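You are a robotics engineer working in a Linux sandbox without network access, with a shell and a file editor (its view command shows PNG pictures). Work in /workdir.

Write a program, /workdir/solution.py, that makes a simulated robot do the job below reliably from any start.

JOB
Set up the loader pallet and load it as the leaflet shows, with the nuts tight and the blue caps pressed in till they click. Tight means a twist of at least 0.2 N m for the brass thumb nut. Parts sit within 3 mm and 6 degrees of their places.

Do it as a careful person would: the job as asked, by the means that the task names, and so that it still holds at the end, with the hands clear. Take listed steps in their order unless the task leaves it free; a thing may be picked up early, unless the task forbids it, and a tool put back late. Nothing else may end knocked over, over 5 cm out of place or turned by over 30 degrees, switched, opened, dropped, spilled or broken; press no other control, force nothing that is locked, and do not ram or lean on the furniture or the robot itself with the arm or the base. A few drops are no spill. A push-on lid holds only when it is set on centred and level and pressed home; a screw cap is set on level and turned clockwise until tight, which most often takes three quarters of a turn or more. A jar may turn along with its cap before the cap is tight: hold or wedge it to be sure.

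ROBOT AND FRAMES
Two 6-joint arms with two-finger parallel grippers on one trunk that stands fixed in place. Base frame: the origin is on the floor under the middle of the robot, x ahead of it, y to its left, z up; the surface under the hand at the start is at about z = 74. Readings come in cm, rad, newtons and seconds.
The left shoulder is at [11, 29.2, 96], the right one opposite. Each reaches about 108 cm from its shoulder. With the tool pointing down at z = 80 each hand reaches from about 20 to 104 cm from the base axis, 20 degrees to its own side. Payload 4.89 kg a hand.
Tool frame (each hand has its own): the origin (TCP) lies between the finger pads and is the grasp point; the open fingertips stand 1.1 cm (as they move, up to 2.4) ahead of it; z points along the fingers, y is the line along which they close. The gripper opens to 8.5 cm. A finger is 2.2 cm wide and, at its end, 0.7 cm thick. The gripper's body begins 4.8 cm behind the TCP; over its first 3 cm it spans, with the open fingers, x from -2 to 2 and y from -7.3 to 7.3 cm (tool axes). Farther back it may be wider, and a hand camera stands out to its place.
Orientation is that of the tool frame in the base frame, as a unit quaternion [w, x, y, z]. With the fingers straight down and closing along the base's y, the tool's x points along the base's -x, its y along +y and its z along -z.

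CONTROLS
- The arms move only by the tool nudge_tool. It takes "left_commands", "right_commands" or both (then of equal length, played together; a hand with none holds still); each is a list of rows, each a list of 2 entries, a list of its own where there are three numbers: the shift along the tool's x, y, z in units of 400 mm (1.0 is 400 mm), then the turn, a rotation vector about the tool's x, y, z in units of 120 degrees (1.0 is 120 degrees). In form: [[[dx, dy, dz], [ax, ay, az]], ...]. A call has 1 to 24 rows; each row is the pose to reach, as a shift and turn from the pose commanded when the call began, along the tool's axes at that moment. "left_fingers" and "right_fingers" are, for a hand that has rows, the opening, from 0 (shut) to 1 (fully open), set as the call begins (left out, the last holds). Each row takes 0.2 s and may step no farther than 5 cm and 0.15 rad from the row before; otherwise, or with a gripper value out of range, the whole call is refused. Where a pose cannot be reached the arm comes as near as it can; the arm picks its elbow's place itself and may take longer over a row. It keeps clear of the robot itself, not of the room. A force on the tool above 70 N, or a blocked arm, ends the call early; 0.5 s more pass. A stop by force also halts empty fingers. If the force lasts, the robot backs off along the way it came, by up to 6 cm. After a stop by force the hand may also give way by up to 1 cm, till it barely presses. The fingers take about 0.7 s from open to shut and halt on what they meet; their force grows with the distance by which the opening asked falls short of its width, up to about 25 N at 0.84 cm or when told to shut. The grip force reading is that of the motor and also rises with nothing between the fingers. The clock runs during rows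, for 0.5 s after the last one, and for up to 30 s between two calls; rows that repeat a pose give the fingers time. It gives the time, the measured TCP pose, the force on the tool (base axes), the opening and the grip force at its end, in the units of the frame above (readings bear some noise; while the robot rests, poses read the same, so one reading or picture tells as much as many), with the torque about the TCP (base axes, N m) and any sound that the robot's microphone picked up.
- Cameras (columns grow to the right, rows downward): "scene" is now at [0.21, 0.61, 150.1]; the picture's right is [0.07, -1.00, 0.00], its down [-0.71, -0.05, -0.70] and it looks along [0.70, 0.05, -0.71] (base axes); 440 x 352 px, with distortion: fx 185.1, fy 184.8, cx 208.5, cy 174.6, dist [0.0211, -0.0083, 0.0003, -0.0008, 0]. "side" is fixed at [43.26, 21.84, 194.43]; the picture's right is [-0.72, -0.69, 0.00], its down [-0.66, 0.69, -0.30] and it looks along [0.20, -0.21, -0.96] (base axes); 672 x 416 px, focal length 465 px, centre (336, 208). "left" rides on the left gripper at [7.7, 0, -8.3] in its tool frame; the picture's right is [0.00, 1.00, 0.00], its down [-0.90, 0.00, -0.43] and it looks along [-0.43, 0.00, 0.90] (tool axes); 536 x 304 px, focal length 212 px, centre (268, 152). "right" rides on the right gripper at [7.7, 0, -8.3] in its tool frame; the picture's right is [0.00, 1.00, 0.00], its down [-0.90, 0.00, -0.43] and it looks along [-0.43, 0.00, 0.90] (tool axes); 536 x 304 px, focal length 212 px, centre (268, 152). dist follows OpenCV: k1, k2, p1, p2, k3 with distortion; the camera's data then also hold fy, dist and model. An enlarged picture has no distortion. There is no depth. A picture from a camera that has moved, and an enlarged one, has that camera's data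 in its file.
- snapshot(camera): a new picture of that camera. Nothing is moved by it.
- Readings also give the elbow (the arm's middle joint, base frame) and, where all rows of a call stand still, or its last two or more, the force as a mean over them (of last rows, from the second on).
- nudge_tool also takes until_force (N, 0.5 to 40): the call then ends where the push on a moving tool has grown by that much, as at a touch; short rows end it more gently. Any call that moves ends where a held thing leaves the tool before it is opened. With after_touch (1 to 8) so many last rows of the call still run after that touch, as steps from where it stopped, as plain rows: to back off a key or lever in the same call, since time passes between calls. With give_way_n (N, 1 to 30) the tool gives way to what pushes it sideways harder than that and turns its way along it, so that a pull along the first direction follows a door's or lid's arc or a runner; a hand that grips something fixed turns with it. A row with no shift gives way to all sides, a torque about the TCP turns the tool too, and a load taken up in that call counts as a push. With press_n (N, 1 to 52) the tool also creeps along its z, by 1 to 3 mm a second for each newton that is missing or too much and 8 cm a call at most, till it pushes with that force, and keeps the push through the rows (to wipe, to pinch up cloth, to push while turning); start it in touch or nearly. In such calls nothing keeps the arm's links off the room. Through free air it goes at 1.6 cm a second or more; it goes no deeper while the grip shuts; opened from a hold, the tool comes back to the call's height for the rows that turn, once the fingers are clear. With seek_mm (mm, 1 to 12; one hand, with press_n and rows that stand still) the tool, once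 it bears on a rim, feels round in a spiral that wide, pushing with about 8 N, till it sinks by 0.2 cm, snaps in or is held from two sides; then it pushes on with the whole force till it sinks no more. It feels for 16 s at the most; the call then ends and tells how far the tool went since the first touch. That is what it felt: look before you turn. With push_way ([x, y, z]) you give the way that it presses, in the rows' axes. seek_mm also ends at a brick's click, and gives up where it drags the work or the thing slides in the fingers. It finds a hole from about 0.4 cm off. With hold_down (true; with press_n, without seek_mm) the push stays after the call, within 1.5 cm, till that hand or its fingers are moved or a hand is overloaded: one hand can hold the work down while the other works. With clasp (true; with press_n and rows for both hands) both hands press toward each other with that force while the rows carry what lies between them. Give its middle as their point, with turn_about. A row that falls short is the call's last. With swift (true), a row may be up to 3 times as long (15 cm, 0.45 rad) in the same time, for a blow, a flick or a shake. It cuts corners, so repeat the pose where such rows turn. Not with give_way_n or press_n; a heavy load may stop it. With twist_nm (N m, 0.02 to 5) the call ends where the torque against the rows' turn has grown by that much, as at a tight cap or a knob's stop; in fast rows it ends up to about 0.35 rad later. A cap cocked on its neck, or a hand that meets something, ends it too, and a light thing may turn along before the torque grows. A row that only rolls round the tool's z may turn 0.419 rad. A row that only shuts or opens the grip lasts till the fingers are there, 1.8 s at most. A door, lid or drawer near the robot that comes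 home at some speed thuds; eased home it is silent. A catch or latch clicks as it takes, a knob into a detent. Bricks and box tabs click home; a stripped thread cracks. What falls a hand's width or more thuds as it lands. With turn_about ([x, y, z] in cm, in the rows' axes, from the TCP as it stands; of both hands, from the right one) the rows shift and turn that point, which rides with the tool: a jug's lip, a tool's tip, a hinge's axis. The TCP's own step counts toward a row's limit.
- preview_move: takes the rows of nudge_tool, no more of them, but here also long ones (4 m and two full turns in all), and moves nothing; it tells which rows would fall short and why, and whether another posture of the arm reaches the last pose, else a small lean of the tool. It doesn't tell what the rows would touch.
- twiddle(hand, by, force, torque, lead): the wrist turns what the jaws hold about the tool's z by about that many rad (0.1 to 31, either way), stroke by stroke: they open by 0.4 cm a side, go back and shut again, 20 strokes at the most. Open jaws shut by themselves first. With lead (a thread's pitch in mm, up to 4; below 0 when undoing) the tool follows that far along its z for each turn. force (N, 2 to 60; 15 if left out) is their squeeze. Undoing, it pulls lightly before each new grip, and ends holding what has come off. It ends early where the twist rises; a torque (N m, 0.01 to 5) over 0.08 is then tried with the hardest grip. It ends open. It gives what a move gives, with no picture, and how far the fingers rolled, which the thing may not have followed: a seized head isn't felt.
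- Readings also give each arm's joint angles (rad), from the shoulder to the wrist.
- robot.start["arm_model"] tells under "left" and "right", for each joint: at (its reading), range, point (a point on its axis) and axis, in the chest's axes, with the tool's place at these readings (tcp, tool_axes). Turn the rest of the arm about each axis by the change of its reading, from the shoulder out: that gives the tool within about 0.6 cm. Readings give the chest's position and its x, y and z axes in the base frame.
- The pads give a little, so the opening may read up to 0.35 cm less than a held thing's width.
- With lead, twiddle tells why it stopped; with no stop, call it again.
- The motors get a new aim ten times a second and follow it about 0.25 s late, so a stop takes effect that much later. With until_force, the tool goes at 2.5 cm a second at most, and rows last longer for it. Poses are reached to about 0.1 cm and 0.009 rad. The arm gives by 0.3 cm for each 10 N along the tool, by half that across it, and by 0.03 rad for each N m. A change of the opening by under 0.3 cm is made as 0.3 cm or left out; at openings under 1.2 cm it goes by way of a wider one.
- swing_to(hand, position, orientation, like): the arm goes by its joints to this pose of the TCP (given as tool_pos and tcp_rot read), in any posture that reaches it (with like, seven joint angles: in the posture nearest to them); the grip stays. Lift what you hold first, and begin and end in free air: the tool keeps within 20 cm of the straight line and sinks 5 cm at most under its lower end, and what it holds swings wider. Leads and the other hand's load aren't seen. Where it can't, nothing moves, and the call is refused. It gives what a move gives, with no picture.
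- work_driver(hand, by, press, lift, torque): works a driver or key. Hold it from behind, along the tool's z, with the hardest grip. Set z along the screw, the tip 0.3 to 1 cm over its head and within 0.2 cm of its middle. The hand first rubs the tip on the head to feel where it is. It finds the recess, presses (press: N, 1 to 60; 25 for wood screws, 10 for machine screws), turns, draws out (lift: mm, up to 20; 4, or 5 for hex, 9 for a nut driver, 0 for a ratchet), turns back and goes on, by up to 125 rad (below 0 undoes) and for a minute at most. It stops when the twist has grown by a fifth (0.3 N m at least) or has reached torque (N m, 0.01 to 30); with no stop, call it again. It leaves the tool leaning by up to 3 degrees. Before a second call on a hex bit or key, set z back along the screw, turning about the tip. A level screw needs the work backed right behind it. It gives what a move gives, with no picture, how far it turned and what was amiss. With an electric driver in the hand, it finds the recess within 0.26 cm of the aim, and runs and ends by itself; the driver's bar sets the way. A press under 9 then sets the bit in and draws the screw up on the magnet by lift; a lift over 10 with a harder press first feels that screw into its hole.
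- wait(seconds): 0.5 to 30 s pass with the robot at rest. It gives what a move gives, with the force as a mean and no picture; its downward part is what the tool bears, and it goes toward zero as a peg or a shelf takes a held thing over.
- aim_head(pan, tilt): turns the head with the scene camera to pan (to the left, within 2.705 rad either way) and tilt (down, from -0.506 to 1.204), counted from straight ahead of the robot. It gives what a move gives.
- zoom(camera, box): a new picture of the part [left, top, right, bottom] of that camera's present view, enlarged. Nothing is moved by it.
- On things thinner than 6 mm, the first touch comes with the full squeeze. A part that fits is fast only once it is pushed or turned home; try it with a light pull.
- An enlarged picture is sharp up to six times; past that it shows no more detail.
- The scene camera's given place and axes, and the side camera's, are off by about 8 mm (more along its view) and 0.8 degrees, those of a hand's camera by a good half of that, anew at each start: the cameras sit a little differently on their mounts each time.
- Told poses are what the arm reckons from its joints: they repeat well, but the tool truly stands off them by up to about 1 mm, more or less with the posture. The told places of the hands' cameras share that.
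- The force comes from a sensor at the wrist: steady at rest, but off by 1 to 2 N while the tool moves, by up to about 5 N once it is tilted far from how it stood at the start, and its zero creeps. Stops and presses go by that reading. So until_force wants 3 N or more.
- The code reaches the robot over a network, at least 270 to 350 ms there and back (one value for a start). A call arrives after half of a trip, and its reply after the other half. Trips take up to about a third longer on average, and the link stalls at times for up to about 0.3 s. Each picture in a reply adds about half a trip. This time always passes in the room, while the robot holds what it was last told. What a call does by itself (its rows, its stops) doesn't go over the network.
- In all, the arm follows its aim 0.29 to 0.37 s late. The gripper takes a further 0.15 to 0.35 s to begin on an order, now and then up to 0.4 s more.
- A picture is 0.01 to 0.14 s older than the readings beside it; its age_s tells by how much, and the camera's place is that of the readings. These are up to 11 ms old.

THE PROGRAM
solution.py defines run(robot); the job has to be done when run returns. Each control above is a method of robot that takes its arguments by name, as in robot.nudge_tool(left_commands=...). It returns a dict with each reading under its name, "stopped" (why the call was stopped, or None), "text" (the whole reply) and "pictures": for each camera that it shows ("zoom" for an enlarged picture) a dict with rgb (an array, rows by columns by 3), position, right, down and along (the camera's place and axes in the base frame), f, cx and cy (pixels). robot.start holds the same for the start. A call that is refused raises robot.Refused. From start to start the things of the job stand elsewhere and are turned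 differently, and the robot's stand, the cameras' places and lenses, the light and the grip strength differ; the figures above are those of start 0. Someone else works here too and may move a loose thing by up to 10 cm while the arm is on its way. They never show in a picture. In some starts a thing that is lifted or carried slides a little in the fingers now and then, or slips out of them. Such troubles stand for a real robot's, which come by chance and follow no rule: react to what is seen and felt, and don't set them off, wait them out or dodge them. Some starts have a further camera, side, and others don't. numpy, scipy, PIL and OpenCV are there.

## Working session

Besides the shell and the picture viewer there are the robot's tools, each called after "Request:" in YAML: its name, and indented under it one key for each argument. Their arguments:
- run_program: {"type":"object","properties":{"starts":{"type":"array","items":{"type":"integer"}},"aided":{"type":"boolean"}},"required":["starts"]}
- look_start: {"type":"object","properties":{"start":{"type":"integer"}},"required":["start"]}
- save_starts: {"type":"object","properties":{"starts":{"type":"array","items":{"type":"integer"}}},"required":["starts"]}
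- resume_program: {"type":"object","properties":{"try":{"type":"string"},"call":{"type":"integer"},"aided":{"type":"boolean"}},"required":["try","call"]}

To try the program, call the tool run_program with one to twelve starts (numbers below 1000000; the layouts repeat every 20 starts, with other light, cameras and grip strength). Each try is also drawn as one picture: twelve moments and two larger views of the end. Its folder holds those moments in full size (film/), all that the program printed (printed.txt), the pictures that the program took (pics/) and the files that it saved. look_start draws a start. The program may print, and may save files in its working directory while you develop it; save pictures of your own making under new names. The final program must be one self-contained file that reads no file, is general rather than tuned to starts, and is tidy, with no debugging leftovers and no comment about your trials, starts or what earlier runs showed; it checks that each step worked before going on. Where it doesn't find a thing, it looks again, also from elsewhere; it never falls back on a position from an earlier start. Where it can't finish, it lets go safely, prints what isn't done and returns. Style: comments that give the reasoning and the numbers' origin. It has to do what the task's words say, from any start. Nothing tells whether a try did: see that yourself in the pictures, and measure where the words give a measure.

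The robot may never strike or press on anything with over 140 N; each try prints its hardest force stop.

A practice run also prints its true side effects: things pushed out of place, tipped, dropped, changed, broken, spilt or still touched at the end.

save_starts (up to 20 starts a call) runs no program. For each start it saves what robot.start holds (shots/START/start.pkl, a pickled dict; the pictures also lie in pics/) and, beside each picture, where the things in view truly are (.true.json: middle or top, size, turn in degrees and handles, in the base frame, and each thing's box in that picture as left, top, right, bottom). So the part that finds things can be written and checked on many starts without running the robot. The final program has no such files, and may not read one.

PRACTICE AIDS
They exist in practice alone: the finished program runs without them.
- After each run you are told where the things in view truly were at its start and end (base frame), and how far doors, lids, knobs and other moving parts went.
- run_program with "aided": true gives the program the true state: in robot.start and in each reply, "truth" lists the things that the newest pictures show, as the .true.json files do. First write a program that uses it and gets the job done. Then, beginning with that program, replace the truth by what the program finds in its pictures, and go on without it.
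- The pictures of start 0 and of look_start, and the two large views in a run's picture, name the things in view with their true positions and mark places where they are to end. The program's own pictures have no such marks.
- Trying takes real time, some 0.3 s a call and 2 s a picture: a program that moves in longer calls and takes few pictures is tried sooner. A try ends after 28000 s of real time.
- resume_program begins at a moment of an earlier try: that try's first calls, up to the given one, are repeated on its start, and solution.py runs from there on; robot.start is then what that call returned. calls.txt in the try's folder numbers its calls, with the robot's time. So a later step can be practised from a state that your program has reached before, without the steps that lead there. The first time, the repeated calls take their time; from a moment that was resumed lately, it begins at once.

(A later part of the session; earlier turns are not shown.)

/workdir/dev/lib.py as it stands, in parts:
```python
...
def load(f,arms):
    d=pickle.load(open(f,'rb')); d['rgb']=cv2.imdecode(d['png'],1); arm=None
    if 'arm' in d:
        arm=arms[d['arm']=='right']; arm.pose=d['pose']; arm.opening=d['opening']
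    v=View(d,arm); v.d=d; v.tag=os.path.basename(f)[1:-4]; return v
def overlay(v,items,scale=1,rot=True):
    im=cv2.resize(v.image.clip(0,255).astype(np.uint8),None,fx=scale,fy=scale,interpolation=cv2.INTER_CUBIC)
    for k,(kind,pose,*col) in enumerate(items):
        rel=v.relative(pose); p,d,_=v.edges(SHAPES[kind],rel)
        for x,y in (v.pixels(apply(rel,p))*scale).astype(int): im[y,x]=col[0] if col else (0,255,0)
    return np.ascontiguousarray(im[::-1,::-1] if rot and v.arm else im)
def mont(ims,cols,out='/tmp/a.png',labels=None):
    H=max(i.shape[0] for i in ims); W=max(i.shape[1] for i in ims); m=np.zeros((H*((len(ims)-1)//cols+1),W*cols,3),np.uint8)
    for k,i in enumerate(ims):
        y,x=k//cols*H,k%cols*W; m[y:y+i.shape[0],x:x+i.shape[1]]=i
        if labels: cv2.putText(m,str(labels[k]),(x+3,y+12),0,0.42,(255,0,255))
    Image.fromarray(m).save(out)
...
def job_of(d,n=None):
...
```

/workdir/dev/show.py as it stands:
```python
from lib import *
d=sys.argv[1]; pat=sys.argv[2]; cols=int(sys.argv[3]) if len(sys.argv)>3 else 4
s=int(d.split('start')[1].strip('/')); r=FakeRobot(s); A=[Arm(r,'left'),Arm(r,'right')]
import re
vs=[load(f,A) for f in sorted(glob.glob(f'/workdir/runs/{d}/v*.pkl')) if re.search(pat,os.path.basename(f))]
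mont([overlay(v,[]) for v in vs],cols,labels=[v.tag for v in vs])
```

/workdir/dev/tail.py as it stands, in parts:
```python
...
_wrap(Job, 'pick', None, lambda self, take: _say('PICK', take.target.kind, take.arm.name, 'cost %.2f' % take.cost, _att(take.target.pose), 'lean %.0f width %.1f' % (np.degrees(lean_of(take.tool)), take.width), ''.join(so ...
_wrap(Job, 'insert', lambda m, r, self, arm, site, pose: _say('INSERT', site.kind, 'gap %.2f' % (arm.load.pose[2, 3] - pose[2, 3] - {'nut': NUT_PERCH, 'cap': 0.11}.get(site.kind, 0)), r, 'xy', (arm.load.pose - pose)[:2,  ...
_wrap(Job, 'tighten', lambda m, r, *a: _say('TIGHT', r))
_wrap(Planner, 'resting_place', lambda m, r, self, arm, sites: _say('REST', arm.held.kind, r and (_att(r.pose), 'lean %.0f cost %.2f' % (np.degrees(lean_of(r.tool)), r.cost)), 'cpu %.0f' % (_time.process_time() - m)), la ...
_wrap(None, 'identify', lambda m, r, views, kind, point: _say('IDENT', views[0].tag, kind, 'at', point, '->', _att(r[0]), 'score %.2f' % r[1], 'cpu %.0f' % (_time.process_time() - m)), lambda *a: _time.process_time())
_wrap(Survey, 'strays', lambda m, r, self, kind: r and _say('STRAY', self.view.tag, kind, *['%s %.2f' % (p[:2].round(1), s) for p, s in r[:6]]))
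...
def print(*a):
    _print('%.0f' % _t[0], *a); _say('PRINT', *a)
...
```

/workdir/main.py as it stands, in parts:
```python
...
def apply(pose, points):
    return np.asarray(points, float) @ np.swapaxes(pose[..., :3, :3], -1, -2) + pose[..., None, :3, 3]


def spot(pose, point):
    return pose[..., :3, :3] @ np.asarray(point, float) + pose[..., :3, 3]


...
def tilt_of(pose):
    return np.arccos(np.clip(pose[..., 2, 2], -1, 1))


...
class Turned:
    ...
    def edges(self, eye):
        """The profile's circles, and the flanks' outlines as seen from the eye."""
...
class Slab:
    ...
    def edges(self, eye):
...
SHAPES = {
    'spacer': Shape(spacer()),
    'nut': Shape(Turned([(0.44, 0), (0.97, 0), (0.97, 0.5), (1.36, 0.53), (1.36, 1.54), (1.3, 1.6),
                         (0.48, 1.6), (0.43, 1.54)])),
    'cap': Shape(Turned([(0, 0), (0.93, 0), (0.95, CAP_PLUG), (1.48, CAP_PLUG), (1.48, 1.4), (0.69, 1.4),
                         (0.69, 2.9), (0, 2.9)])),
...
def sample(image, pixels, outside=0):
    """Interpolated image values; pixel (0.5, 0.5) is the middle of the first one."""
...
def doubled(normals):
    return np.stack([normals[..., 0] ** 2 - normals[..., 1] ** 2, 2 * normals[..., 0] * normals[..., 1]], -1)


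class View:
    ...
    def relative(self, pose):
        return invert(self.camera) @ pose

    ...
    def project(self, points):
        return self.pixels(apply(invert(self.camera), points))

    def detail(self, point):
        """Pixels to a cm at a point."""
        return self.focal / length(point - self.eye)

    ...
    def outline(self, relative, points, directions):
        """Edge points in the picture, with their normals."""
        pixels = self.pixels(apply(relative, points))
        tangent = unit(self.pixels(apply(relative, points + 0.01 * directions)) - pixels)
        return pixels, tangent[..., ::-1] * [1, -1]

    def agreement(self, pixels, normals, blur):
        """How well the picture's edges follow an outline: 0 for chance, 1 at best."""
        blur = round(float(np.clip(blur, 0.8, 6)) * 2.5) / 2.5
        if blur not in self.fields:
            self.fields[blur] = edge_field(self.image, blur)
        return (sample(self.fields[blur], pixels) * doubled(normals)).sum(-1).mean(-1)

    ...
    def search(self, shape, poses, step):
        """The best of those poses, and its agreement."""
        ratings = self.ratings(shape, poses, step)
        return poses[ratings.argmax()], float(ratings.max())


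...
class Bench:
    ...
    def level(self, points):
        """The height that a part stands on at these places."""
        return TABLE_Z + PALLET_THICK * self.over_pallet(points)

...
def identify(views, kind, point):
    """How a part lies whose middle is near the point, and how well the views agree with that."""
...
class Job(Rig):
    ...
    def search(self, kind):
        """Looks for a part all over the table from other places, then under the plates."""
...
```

```bash
cd /workdir; for s in 8 20 13; do echo == $s; grep '#' runs/017_start$s/moves.txt | grep -v 'STEP\|SITE\|PLACED\|INSERT' | cut -c1-190 | tail -26; done
```

```text
== 8
   # PRINT a cap was missed by the fingers
   # STRAY 193_look cap [ 85.4 -46.9] 0.88
   # STRAY 194_look cap [ 85.4 -46.9] 0.84
   # STRAY 195_look cap [ 85.3 -46.9] 0.92
   # STRAY 197_look cap [ 85.3 -46.9] 0.87
   # PICK cap right cost 0.00 [ 85.26 -46.99  74.  ] tilt 0 dir -164 lean 0 width 1.4 bbbcm
   # PRINT a cap was missed by the fingers
   # STRAY 204_look cap [ 85.7 -46.8] 0.89
   # STRAY 205_look cap [ 85.7 -46.8] 0.83
   # STRAY 206_look cap [ 85.6 -46.8] 0.86
   # STRAY 208_look cap [ 85.6 -46.8] 0.91
   # STRAY 212_look cap [ 85.7 -46.7] 1.02
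   # STRAY 228_look cap [ 85.7 -46.8] 0.91
   # STRAY 229_look cap [ 85.7 -46.8] 0.87
   # STRAY 246_look cap [ 85.6 -46.9] 0.83
   # STRAY 247_look cap [ 85.7 -46.8] 0.83
   # STRAY 248_look cap [ 85.6 -46.8] 0.99
   # STRAY 252_look cap [ 85.8 -46.7] 0.98
   # STRAY 268_look cap [ 85.8 -46.8] 0.92
   # STRAY 269_look cap [ 85.7 -46.8] 0.88
   # STRAY 288_look cap [ 85.8 -46.8] 1.09
   # STRAY 292_look cap [ 86.1 -46.8] 1.29
   # STRAY 308_look cap [ 85.8 -46.8] 0.97
   # STRAY 309_look cap [ 85.7 -46.8] 0.92
   # PRINT giving up: a cap is not to be found
   # PRINT not done: a cap is not in place; a blank is not in place; a blank is not in place; a blank is not in place; a marker is not in place
== 20
   # PICK spacer left cost 0.01 [96.5  35.84 74.  ] tilt 0 dir -117 lean 0 width 2.0 bbbccchhhmnnnnppsss
   # HOLD 040_place spacer [ 0.09 -0.    0.   -0.   -0.    0.  ] [0.82 0.82]
   # PICK spacer left cost 0.01 [67.08 23.73 74.  ] tilt 0 dir 26 lean 0 width 2.0 bbbccchhhmnnnnppss
   # DROP spacer [83.4  14.77 83.  ] tilt 0 dir 7 row 4 of 5
   # PRINT a spacer has left the fingers
   # STRAY 043_look spacer [51.8 18.6] 0.71 [48.9 14.3] 0.67 [48.6 16.3] 0.62 [88.4 -1.6] 0.33 [69.8  7.4] 0.29 [69.8  5.7] 0.26
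   # IDENT 045_examine spacer at [51.78 18.6  74.8 ] -> [50.55 18.83 73.52] tilt 82 dir -0 score 0.33 cpu 6
   # IDENT 047_examine spacer at [48.91 14.29 74.8 ] -> [49.55 14.41 77.04] tilt 46 dir -2 score 0.05 cpu 5
   # IDENT 049_examine spacer at [48.56 16.28 74.8 ] -> [47.95 17.31 74.36] tilt 61 dir 69 score 0.09 cpu 6
   # IDENT 051_examine spacer at [88.42 -1.59 76.  ] -> [87.91 -0.33 74.69] tilt 62 dir -0 score 0.42 cpu 6
   # PICK plate left cost 0.04 [63.8  45.45 74.92] tilt 5 dir 111 lean 5 width 1.2 bbbccchhhmnnnnppss
   # REST plate ('[72.77 36.36 74.  ] tilt 0 dir 0', 'lean 0 cost 0.01') cpu 0
   # HOLD 054_set_aside plate [ 0.02  0.01  0.54  0.83 -0.01 -0.31] [0.45 0.84]
   # PICK spacer left cost 0.00 [62.22 45.51 74.  ] tilt 0 dir -12 lean 0 width 2.0 bbbccchhhmnnnnppssss
   # HOLD 058_place spacer [ 0.  0.  0. -0. -0.  0.] [0.66 0.67]
   # PICK spacer left cost 0.00 [61.08 35.68 74.  ] tilt 0 dir -143 lean 0 width 2.0 bbbccchhhmnnnnppsss
   # HOLD 061_place spacer [ 0.01 -0.    0.    0.   -0.    0.  ] [0.75 0.74]
   # PICK spacer left cost 0.04 [76.23 26.98 74.  ] tilt 0 dir 157 lean 11 width 2.0 bbbccchhhmnnnnppss
   # HOLD 064_place spacer [ 0.06  0.01  0.   -0.    0.    0.  ] [0.54 0.62]
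   # PICK plate right cost 0.00 [ 59.9  -21.8   75.26] tilt 0 dir 67 lean 0 width 1.2 bbbccchhhmnnnnpps
   # DROP plate [74.6   0.97 82.5 ] tilt 0 dir 7 row 5 of 6
   # PRINT a plate has left the fingers
   # PICK plate left cost 0.11 [69.39 -6.58 75.14] tilt 0 dir 64 lean 0 width 1.2 bbbccchhhmnnnnpps
   # HOLD 070_place plate [0.05 0.01 0.01 0.13 0.21 0.21] [0.79 0.82]
   # PRINT giving up: no plate can be brought to its site
   # PRINT not done: a plate is not in place; a nut is not in place; a nut is not in place; a nut is not in place; a nut is not in place; a hub is not in place; a hub is not in place; a hub 
== 13
   # PICK spacer left cost 0.00 [89.8  22.82 74.  ] tilt 0 dir 11 lean 0 width 2.0 bbbccchhhmnnnnppssss
   # PRINT a spacer was missed by the fingers
   # IDENT 042_examine spacer at [93.82 28.91 74.75] -> [93.82 28.99 74.1 ] tilt 1 dir 113 score 0.80 cpu 6
   # PICK spacer left cost 0.00 [93.82 28.99 74.  ] tilt 0 dir 113 lean 0 width 2.0 bbbccchhhmnnnnppssss
   # HOLD 045_place spacer [-0.05  0.01  0.    0.   -0.    0.  ] [0.59 0.73]
   # PICK spacer left cost 0.00 [93.15 34.56 74.  ] tilt 0 dir -161 lean 0 width 2.0 bbbccchhhmnnnnppsss
   # HOLD 048_place spacer [ 0.02  0.    0.   -0.   -0.   -0.  ] [0.67 0.69]
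   # PICK spacer left cost 0.00 [79.64 50.53 74.  ] tilt 0 dir -41 lean 0 width 2.0 bbbccchhhmnnnnppss
   # HOLD 051_place spacer [-0.03  0.01  0.    0.   -0.   -0.  ] [0.69 0.73]
   # PICK spacer left cost 0.01 [52.81 40.66 74.  ] tilt 0 dir -99 lean 0 width 2.0 bbbccchhhmnnnnpps
   # HOLD 054_place spacer [ 0.03  0.    0.   -0.   -0.   -0.  ] [0.71 0.75]
   # PICK plate right cost 0.02 [ 51.27 -14.54  75.34] tilt 0 dir 16 lean 0 width 1.2 bbbccchhhmnnnnpp
   # HOLD 057_place plate [-0.06  0.01 -0.    0.13  0.19 -0.1 ] [0.8  0.82]
   # PICK plate left cost 0.05 [50.82 19.44 75.38] tilt 1 dir 11 lean 1 width 1.2 bbbccchhhmnnnnp
   # DROP plate [66.94  6.24 82.52] tilt 0 dir 64 row 4 of 7
   # PRINT a plate has left the fingers
   # PRINT giving up: no plate can be brought to its site
   # PRINT not done: a plate is not in place; a nut is not in place; a nut is not in place; a nut is not in place; a nut is not in place; a hub is not in place; a hub is not in place; a hub 
```

```bash
cd /workdir/dev; cat > t28.py <<'EOF'
# collect all IDENT cases
from lib import *
import re
from multiprocessing import Pool
cases=[]
for d in sorted(glob.glob('/workdir/runs/01[4-9]_start*')+glob.glob('/workdir/runs/02*')):
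    d=os.path.basename(d)
    for l in open(f'/workdir/runs/{d}/moves.txt'):
        m=re.search(r'IDENT (\d+)_examine (\w+) at \[(.*?)\].*score ([\d.]+)',l)
        if m and float(m[4])>=0.25: cases.append((d,int(m[1]),m[2],np.array(m[3].split(),float),float(m[4])))
def f(c):
    d,n,kind,p,s=c; J=job_of(d)
    vs=[load(f'/workdir/runs/{d}/v%03d_examine.pkl'%(n+k),J.arms) for k in (0,1)]
    pose,score=identify(vs,kind,p)
    return c+(pose,score)
print(len(cases))
cv2.setNumThreads(1)
with Pool(2) as P: R=P.map(f,cases)
pickle.dump(R,open('/tmp/idents.pk','wb'))
EOF
OMP_NUM_THREADS=1 OPENBLAS_NUM_THREADS=1 timeout 570 python3 t28.py
```

```text
111
```

```bash
cd /workdir/dev; cat > t29.py <<'EOF'
from lib import *
R=pickle.load(open('/tmp/idents.pk','rb'))
ims=[];labs=[]
def split(v,shape,pose):
    rel=v.relative(pose); p,d,share=v.edges(shape,rel)
    if len(p)<12: return np.zeros(3)
    px,n=v.outline(rel,p,d); blur=0.025*v.detail(pose[:3,3]); v.agreement(px,n,blur)
    blur=round(float(np.clip(blur,0.8,6))*2.5)/2.5
    a=(sample(v.fields[blur],px)*doubled(n)).sum(-1)
    out=[]
    for t in np.arange(6)*np.pi/6:
        w=np.maximum(doubled(n)@[np.cos(2*t),np.sin(2*t)],0)
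        out.append((a*w).sum()/w.sum())
    return np.array(out)
for k,(d,n,kind,p,s,pose,score) in enumerate(R):
    if score<0.3: continue
    J=job_of(d,n); vs=[load(f'/workdir/runs/{d}/v%03d_examine.pkl'%(n+j),J.arms) for j in (0,1)]
    sh=SHAPES[kind]; sp=[split(v,sh,pose) for v in vs]
    gap=apply(pose,sh.skin)[:,2].min()-J.bench.level(spot(pose,sh.middle))
    print(k,d,n,kind,'tilt %3.0f'%np.degrees(tilt_of(pose)),'score %.2f'%score,'each',np.round([v.score(sh,pose)[0] for v in vs],2),'min dir %.2f %.2f'%(sp[0].min(),sp[1].min()),'gap %.2f'%gap)
    v=vs[0]; im=overlay(v,[(kind,pose)],rot=False); c=v.project(spot(pose,sh.middle)[None])[0]
    r=int(sh.size*v.detail(pose[:3,3])*1.6)
    im=cv2.getRectSubPix(im,(2*r,2*r),tuple(map(float,c))); ims.append(cv2.resize(im,(140,140),interpolation=cv2.INTER_AREA)); labs.append('%d %s %.2f'%(k,kind[:3],score))
mont(ims,12,labels=labs)
EOF
python3 t29.py
```

```text
0 016_start0 42 spacer tilt   1 score 0.80 each [0.79 0.8 ] min dir 0.69 0.76 gap -0.02
1 016_start0 47 marker tilt  83 score 0.58 each [0.53 0.62] min dir 0.20 0.44 gap -0.13
2 016_start0 54 marker tilt  92 score 0.64 each [0.57 0.71] min dir 0.37 0.46 gap -0.05
3 016_start0 59 blank tilt  66 score 0.57 each [0.5  0.64] min dir 0.38 0.59 gap -0.05
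4 016_start0 66 nut tilt  92 score 0.55 each [0.51 0.59] min dir 0.22 0.20 gap -0.45
5 016_start0 72 nut tilt  90 score 0.65 each [0.67 0.63] min dir 0.57 0.53 gap -0.01
6 016_start0 78 nut tilt  92 score 0.60 each [0.62 0.58] min dir 0.59 -0.06 gap -0.24
7 016_start0 83 cap tilt 177 score 0.80 each [0.77 0.83] min dir 0.70 0.75 gap -0.07
8 016_start0 89 cap tilt  66 score 0.73 each [0.84 0.62] min dir 0.79 0.27 gap -0.01
9 016_start0 95 cap tilt   2 score 0.82 each [0.82 0.82] min dir 0.70 0.78 gap 0.12
10 016_start1 42 hub tilt   1 score 0.75 each [0.79 0.72] min dir 0.77 0.68 gap -0.18
11 016_start1 47 marker tilt  73 score 0.71 each [0.68 0.73] min dir 0.50 0.59 gap -0.06
12 016_start1 52 marker tilt  74 score 0.70 each [0.7 0.7] min dir 0.59 0.51 gap -0.05
13 016_start1 63 blank tilt 114 score 0.66 each [0.62 0.71] min dir 0.54 0.65 gap 0.04
14 016_start1 69 blank tilt   0 score 0.76 each [0.72 0.8 ] min dir 0.67 0.78 gap -0.07
15 016_start1 74 cap tilt  66 score 0.73 each [0.71 0.75] min dir 0.62 0.71 gap -0.02
16 016_start1 82 marker tilt  75 score 0.68 each [0.66 0.7 ] min dir 0.50 0.54 gap -0.02
17 016_start1 87 spacer tilt   1 score 0.81 each [0.82 0.81] min dir 0.74 0.74 gap -0.03
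18 016_start1 92 nut tilt 176 score 0.72 each [0.73 0.71] min dir 0.69 0.61 gap -0.23
19 016_start1 100 nut tilt   1 score 0.69 each [0.67 0.71] min dir 0.62 0.68 gap -0.08
20 016_start2 48 marker tilt 179 score 0.77 each [0.84 0.71] min dir 0.82 0.59 gap -0.15
21 016_start2 53 blank tilt   0 score 0.71 each [0.72 0.7 ] min dir 0.67 0.67 gap -0.10
22 016_start2 58 nut tilt  53 score 0.61 each [0.62 0.6 ] min dir 0.59 0.52 gap -0.01
23 016_start2 63 hub tilt   1 score 0.72 each [0.72 0.73] min dir 0.65 0.70 gap -0.39
24 016_start2 68 spacer tilt  89 score 0.56 each [0.59 0.52] min dir 0.28 0.48 gap -0.04
25 016_start2 74 spacer tilt   1 score 0.78 each [0.77 0.78] min dir 0.65 0.67 gap -0.05
26 016_start2 79 cap tilt  66 score 0.75 each [0.65 0.84] min dir 0.39 0.82 gap -0.09
27 016_start2 85 cap tilt   1 score 0.84 each [0.82 0.87] min dir 0.73 0.84 gap 0.06
28 016_start3 42 hub tilt   0 score 0.80 each [0.81 0.79] min dir 0.79 0.76 gap -0.01
29 016_start3 49 cap tilt  67 score 0.58 each [0.62 0.54] min dir 0.49 0.45 gap -0.01
30 016_start3 58 marker tilt  88 score 0.68 each [0.74 0.62] min dir 0.64 0.35 gap -0.02
31 016_start3 63 nut tilt   1 score 0.69 each [0.69 0.7 ] min dir 0.65 0.67 gap 0.05
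32 016_start3 68 nut tilt   1 score 0.68 each [0.67 0.69] min dir 0.64 0.65 gap 0.01
33 016_start3 73 spacer tilt  91 score 0.49 each [0.51 0.47] min dir 0.45 0.14 gap 0.04
34 016_start3 81 spacer tilt   1 score 0.83 each [0.8  0.85] min dir 0.73 0.77 gap 0.03
35 016_start3 90 blank tilt 114 score 0.67 each [0.61 0.72] min dir 0.56 0.68 gap 0.10
36 016_start3 96 blank tilt   0 score 0.71 each [0.69 0.74] min dir 0.67 0.73 gap -0.02
37 016_start5 42 spacer tilt   1 score 0.79 each [0.78 0.8 ] min dir 0.70 0.70 gap 0.01
38 016_start5 47 nut tilt   0 score 0.68 each [0.69 0.68] min dir 0.67 0.63 gap 0.03
39 016_start5 74 blank tilt   0 score 0.82 each [0.82 0.82] min dir 0.79 0.76 gap -0.08
40 016_start5 79 cap tilt 116 score 0.64 each [0.55 0.72] min dir 0.44 0.63 gap -0.09
41 016_start5 84 cap tilt 118 score 0.65 each [0.59 0.7 ] min dir 0.48 0.63 gap -0.09
42 016_start5 89 cap tilt 118 score 0.62 each [0.57 0.67] min dir 0.45 0.57 gap -0.06
43 016_start5 94 cap tilt 118 score 0.61 each [0.56 0.66] min dir 0.42 0.59 gap -0.08
44 016_start5 99 cap tilt 118 score 0.64 each [0.6  0.69] min dir 0.48 0.59 gap -0.06
45 016_start6 42 nut tilt   1 score 0.72 each [0.72 0.72] min dir 0.69 0.70 gap -0.09
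46 016_start6 47 spacer tilt   1 score 0.82 each [0.82 0.81] min dir 0.76 0.79 gap -0.08
47 016_start6 52 marker tilt 179 score 0.76 each [0.72 0.8 ] min dir 0.68 0.72 gap -0.14
48 016_start6 57 hub tilt  69 score 0.57 each [0.55 0.59] min dir 0.39 0.49 gap -0.05
49 016_start6 72 blank tilt  89 score 0.60 each [0.65 0.56] min dir 0.59 0.50 gap -0.11
50 016_start6 78 blank tilt   0 score 0.72 each [0.72 0.72] min dir 0.68 0.68 gap -0.05
51 016_start6 87 cap tilt  66 score 0.73 each [0.74 0.73] min dir 0.63 0.65 gap -0.04
52 017_start11 48 spacer tilt   1 score 0.75 each [0.82 0.69] min dir 0.76 0.65 gap -0.08
53 017_start11 67 nut tilt 179 score 0.66 each [0.67 0.65] min dir 0.58 0.63 gap -0.08
54 017_start11 75 nut tilt   3 score 0.63 each [0.64 0.62] min dir 0.54 0.58 gap -0.04
55 017_start11 83 nut tilt   2 score 0.63 each [0.64 0.61] min dir 0.59 0.56 gap -0.05
56 017_start11 105 cap tilt  66 score 0.74 each [0.85 0.62] min dir 0.80 0.21 gap -0.09
57 017_start11 128 blank tilt 114 score 0.63 each [0.59 0.66] min dir 0.54 0.62 gap 0.07
58 017_start11 134 blank tilt   0 score 0.58 each [0.62 0.55] min dir 0.48 0.49 gap -0.06
60 017_start12 47 spacer tilt  87 score 0.43 each [0.16 0.7 ] min dir 0.01 0.27 gap -1.09
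61 017_start13 42 spacer tilt   1 score 0.80 each [0.86 0.74] min dir 0.79 0.70 gap 0.09
62 017_start14 44 spacer tilt  80 score 0.40 each [0.64 0.16] min dir 0.02 0.09 gap 1.02
64 017_start14 48 spacer tilt   2 score 0.37 each [0.39 0.36] min dir 0.28 0.24 gap -1.54
65 017_start14 52 spacer tilt   0 score 0.78 each [0.81 0.76] min dir 0.73 0.73 gap -0.00
66 017_start14 57 spacer tilt   0 score 0.84 each [0.94 0.74] min dir 0.89 0.67 gap 0.25
67 017_start14 99 hub tilt  68 score 0.63 each [0.63 0.63] min dir 0.50 0.58 gap -0.13
68 017_start15 51 spacer tilt   0 score 0.80 each [0.83 0.77] min dir 0.76 0.71 gap -0.13
69 017_start15 56 spacer tilt   0 score 0.79 each [0.78 0.79] min dir 0.73 0.73 gap -0.09
70 017_start15 74 nut tilt 179 score 0.73 each [0.75 0.72] min dir 0.72 0.67 gap -0.09
71 017_start15 84 nut tilt   2 score 0.70 each [0.7  0.69] min dir 0.64 0.66 gap -0.10
75 017_start15 167 blank tilt  93 score 0.30 each [0.32 0.28] min dir 0.00 0.04 gap -0.91
76 017_start15 185 blank tilt  67 score 0.58 each [0.56 0.61] min dir 0.52 0.55 gap -0.05
81 017_start20 45 spacer tilt  82 score 0.32 each [0.39 0.26] min dir -0.17 -0.18 gap -1.45
82 017_start20 51 spacer tilt  62 score 0.42 each [0.15 0.68] min dir -0.07 0.19 gap -1.39
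83 017_start21 42 spacer tilt   0 score 0.79 each [0.76 0.82] min dir 0.70 0.76 gap -0.01
84 017_start21 49 spacer tilt   0 score 0.80 each [0.82 0.79] min dir 0.71 0.77 gap -0.05
85 017_start21 54 spacer tilt   0 score 0.80 each [0.82 0.78] min dir 0.78 0.75 gap 0.00
86 017_start21 65 spacer tilt  19 score 0.36 each [0.41 0.3 ] min dir 0.29 0.22 gap -1.66
87 017_start21 67 spacer tilt  74 score 0.34 each [0.32 0.35] min dir -0.03 -0.00 gap -1.27
88 017_start21 69 spacer tilt  86 score 0.51 each [0.67 0.35] min dir -0.01 -0.15 gap 1.66
89 017_start21 79 spacer tilt  90 score 0.37 each [0.33 0.42] min dir 0.07 0.08 gap -1.18
90 017_start21 81 spacer tilt  30 score 0.37 each [0.42 0.32] min dir 0.37 0.18 gap -1.89
91 017_start21 95 spacer tilt  88 score 0.43 each [0.18 0.68] min dir -0.07 0.01 gap -1.43
92 017_start7 45 spacer tilt   1 score 0.80 each [0.83 0.76] min dir 0.77 0.71 gap -0.05
93 017_start7 52 spacer tilt  98 score 0.48 each [0.39 0.58] min dir -0.18 -0.17 gap 3.44
94 017_start7 59 spacer tilt  76 score 0.30 each [0.46 0.14] min dir -0.22 -0.23 gap -1.30
95 017_start7 67 spacer tilt  84 score 0.39 each [0.11 0.67] min dir 0.02 0.18 gap -0.05
96 017_start7 69 spacer tilt  98 score 0.52 each [0.6  0.44] min dir 0.09 -0.01 gap -0.17
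97 017_start7 71 spacer tilt  78 score 0.54 each [0.42 0.66] min dir 0.31 0.30 gap -1.31
98 017_start8 42 spacer tilt   2 score 0.78 each [0.77 0.79] min dir 0.75 0.69 gap -0.16
99 017_start8 66 nut tilt   2 score 0.70 each [0.72 0.68] min dir 0.68 0.63 gap -0.10
100 017_start8 79 nut tilt   1 score 0.70 each [0.71 0.68] min dir 0.67 0.67 gap -0.12
101 017_start8 92 hub tilt   0 score 0.86 each [0.86 0.86] min dir 0.85 0.83 gap -0.13
102 017_start9 45 spacer tilt  78 score 0.33 each [0.08 0.59] min dir -0.09 -0.11 gap -0.63
103 017_start9 47 spacer tilt  71 score 0.46 each [0.38 0.53] min dir -0.25 -0.25 gap -0.32
104 017_start9 55 spacer tilt  90 score 0.54 each [0.55 0.52] min dir 0.50 0.39 gap -0.06
105 017_start9 64 spacer tilt   0 score 0.77 each [0.75 0.78] min dir 0.72 0.73 gap -0.06
106 017_start9 81 nut tilt 179 score 0.72 each [0.73 0.72] min dir 0.69 0.69 gap -0.03
107 017_start9 95 nut tilt 179 score 0.68 each [0.65 0.71] min dir 0.60 0.64 gap -0.12
108 017_start9 101 nut tilt   2 score 0.64 each [0.62 0.65] min dir 0.53 0.63 gap -0.11
109 017_start9 118 cap tilt 119 score 0.65 each [0.67 0.63] min dir 0.63 0.60 gap -0.18
110 017_start9 210 marker tilt   0 score 0.75 each [0.79 0.71] min dir 0.70 0.66 gap -0.10
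```

View /tmp/a.png

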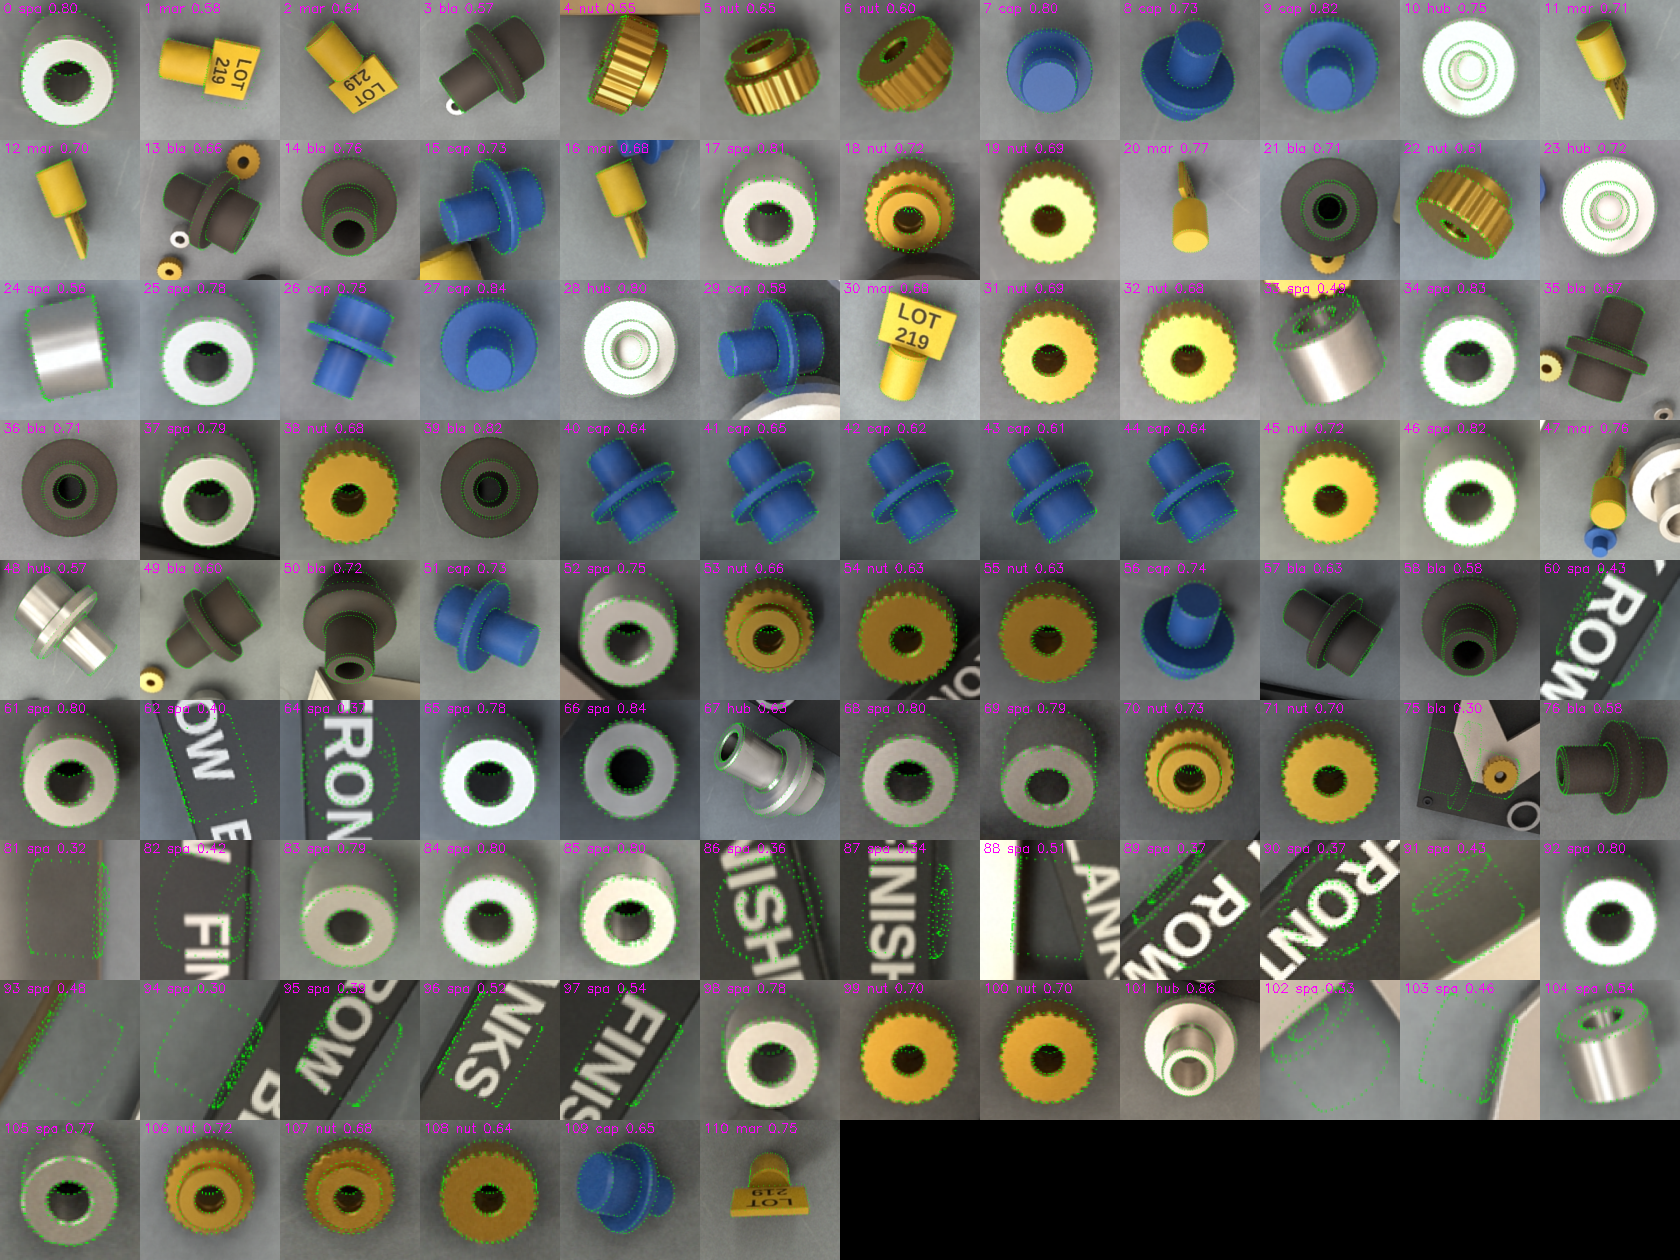

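```bash
cd /workdir/dev; cat > t30.py <<'EOF'
from lib import *
R=pickle.load(open('/tmp/idents.pk','rb'))
def distinct(v,shape,pose,cell=0.25):
    rel=v.relative(pose); p,d,share=v.edges(shape,rel)
    if len(p)<12: return 0
    px,n=v.outline(rel,p,d); det=v.detail(pose[:3,3])
    i=np.unique(np.round(px/(cell*det)),axis=0,return_index=True)[1]
    return v.agreement(px[i],n[i],0.025*det)
false={60,62,64,75,81,82,86,87,88,89,90,91,93,94,95,96,97,102,103}
out=[]
for k,(d,n,kind,p,s,pose,score) in enumerate(R):
    if score<0.3: continue
    J=job_of(d,n); vs=[load(f'/workdir/runs/{d}/v%03d_examine.pkl'%(n+j),J.arms) for j in (0,1)]
    sh=SHAPES[kind]
    out.append((k,k in false,kind,score,*[min(distinct(v,sh,pose,c) for v in vs) for c in (0.15,0.25,0.4)]))
for o in sorted(out,key=lambda o:o[5])[:32]: print(o[:3],np.round(o[3:],2))
EOF
python3 t30.py; cd ..; grep '#' runs/017_start14/moves.txt | grep -v 'STEP\|SITE\|PLACED\|INSERT' | cut -c1-190 | sed -n '/DROP hub/,+22p'; grep '#' runs/017_start8/moves.txt | grep -v 'STEP\|SITE\|PLACED\|INSERT' | cut -c1-190 | sed -n '/DROP cap/,+22p'
```

```text
(94, True, 'spacer') [0.3  0.15 0.07 0.03]
(102, True, 'spacer') [0.33 0.12 0.08 0.09]
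(95, True, 'spacer') [0.39 0.12 0.09 0.12]
(62, True, 'spacer') [0.4  0.14 0.11 0.1 ]
(88, True, 'spacer') [0.51 0.3  0.15 0.14]
(91, True, 'spacer') [0.43 0.19 0.18 0.14]
(75, True, 'blank') [0.3  0.21 0.19 0.17]
(103, True, 'spacer') [0.46 0.3  0.2  0.13]
(87, True, 'spacer') [0.34 0.31 0.21 0.24]
(82, True, 'spacer') [0.42 0.17 0.21 0.24]
(81, True, 'spacer') [0.32 0.29 0.22 0.21]
(60, True, 'spacer') [0.43 0.19 0.23 0.25]
(93, True, 'spacer') [0.48 0.27 0.24 0.17]
(86, True, 'spacer') [0.36 0.29 0.26 0.26]
(96, True, 'spacer') [0.52 0.36 0.29 0.22]
(90, True, 'spacer') [0.37 0.29 0.31 0.27]
(64, True, 'spacer') [0.37 0.31 0.32 0.19]
(89, True, 'spacer') [0.37 0.33 0.35 0.3 ]
(6, False, 'nut') [0.6  0.51 0.39 0.36]
(97, True, 'spacer') [0.54 0.43 0.4  0.46]
(104, False, 'spacer') [0.54 0.51 0.5  0.56]
(58, False, 'blank') [0.58 0.55 0.53 0.53]
(3, False, 'blank') [0.57 0.53 0.54 0.58]
(108, False, 'nut') [0.64 0.55 0.56 0.58]
(24, False, 'spacer') [0.56 0.53 0.57 0.6 ]
(76, False, 'blank') [0.58 0.58 0.58 0.56]
(4, False, 'nut') [0.55 0.61 0.58 0.5 ]
(54, False, 'nut') [0.63 0.58 0.59 0.58]
(29, False, 'cap') [0.58 0.56 0.6  0.61]
(1, False, 'marker') [0.58 0.58 0.6  0.6 ]
(57, False, 'blank') [0.63 0.59 0.6  0.58]
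(22, False, 'nut') [0.61 0.59 0.6  0.59]
   # DROP hub [ 64.54 -14.8   83.  ] tilt 0 dir 47 row 2 of 5
   # PRINT a hub has left the fingers
   # STRAY 091_look hub [29.4  8.6] 0.11
   # IDENT 093_examine hub at [29.41  8.55 76.64] -> [25.04  9.67 78.16] tilt 94 dir -0 score 0.15 cpu 5
   # STRAY 097_look hub [ 62.  -21.6] 0.52
   # STRAY 098_look hub [ 62.1 -21.6] 0.53
   # IDENT 099_examine hub at [ 62.07 -21.62  76.65] -> [ 64.62 -22.4   76.01] tilt 68 dir 170 score 0.63 cpu 6
   # PICK hub right cost 0.00 [ 62.78 -42.9   74.  ] tilt 0 dir -18 lean 0 width 3.2 bbbccchhhm
   # HOLD 102_place hub [-0.05 -0.01  0.12  0.02 -0.48  0.  ] [0.63 0.79]
   # PICK hub right cost 0.00 [ 84.62 -29.92  74.  ] tilt 0 dir 149 lean 0 width 3.2 bbbccchhm
   # DROP hub [70.56 -9.28 84.15] tilt 0 dir 65 row 5 of 9
   # PRINT a hub has left the fingers
   # STRAY 111_look hub [ 46.8 -10.3] 0.24 [ 48.4 -15.5] 0.20
   # IDENT 113_examine hub at [ 46.76 -10.27  76.64] -> [51.46 -8.87 74.83] tilt 117 dir -177 score 0.17 cpu 6
   # IDENT 115_examine hub at [ 48.35 -15.52  77.06] -> [ 50.5  -16.7   77.11] tilt 147 dir 88 score 0.18 cpu 6
   # PICK hub right cost 0.68 [ 64.62 -22.4   76.13] tilt 68 dir 170 lean 34 width 6.6 bbbccchm
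   # REST hub ('[51.51 29.12 74.  ] tilt 0 dir 0', 'lean 34 cost 0.36') cpu 3
   # HOLD 122_set_aside hub [ 0.05  0.01  0.    0.   -0.   -0.  ] [0.53 0.59]
   # PICK hub left cost 0.00 [51.51 29.12 74.  ] tilt 0 dir 0 lean 0 width 3.2 bbbccchm
   # HOLD 124_place hub [ 0.01  0.01  0.   -0.   -0.   -0.  ] [0.83 0.83]
   # STRAY 128_look hub [28.9 -0.7] 0.14
   # IDENT 130_examine hub at [28.89 -0.72 76.64] -> [26.89 -1.6  74.38] tilt 67 dir 0 score 0.15 cpu 5
   # STRAY 132_look hub [37.1 24.4] 0.37 [42.7 26.2] 0.24
```

```bash
cd /workdir; grep '#' runs/017_start8/moves.txt | grep -v 'STEP\|SITE\|PLACED\|INSERT' | cut -c1-190 | grep -n -B8 -A3 'cap was missed' | head -40; cd dev; python3 show.py 017_start14 'v1(05|06|07|08|09|10)' 3; cp /tmp/a.png /tmp/b.png;  python3 show.py 017_start8 'v1(8[0-9]|9[0-4])' 3
```

```text
63-   # STRAY 145_look cap [ 85.1 -46.7] 0.82
64-   # STRAY 146_look cap [ 85.  -46.7] 1.00
65-   # STRAY 150_look cap [ 85.1 -46.7] 0.97
66-   # STRAY 166_look cap [ 85.1 -46.8] 0.92
67-   # STRAY 167_look cap [ 85.1 -46.8] 0.87
68-   # STRAY 186_look cap [ 85.1 -46.6] 1.08
69-   # STRAY 188_look cap [ 85.5 -46.5] 1.42
70-   # PICK cap right cost 0.00 [ 84.92 -46.77  74.  ] tilt 0 dir -140 lean 0 width 1.4 bbbcm
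71:   # PRINT a cap was missed by the fingers
72-   # STRAY 193_look cap [ 85.4 -46.9] 0.88
73-   # STRAY 194_look cap [ 85.4 -46.9] 0.84
74-   # STRAY 195_look cap [ 85.3 -46.9] 0.92
75-   # STRAY 197_look cap [ 85.3 -46.9] 0.87
76-   # PICK cap right cost 0.00 [ 85.26 -46.99  74.  ] tilt 0 dir -164 lean 0 width 1.4 bbbcm
77:   # PRINT a cap was missed by the fingers
78-   # STRAY 204_look cap [ 85.7 -46.8] 0.89
79-   # STRAY 205_look cap [ 85.7 -46.8] 0.83
80-   # STRAY 206_look cap [ 85.6 -46.8] 0.86
```

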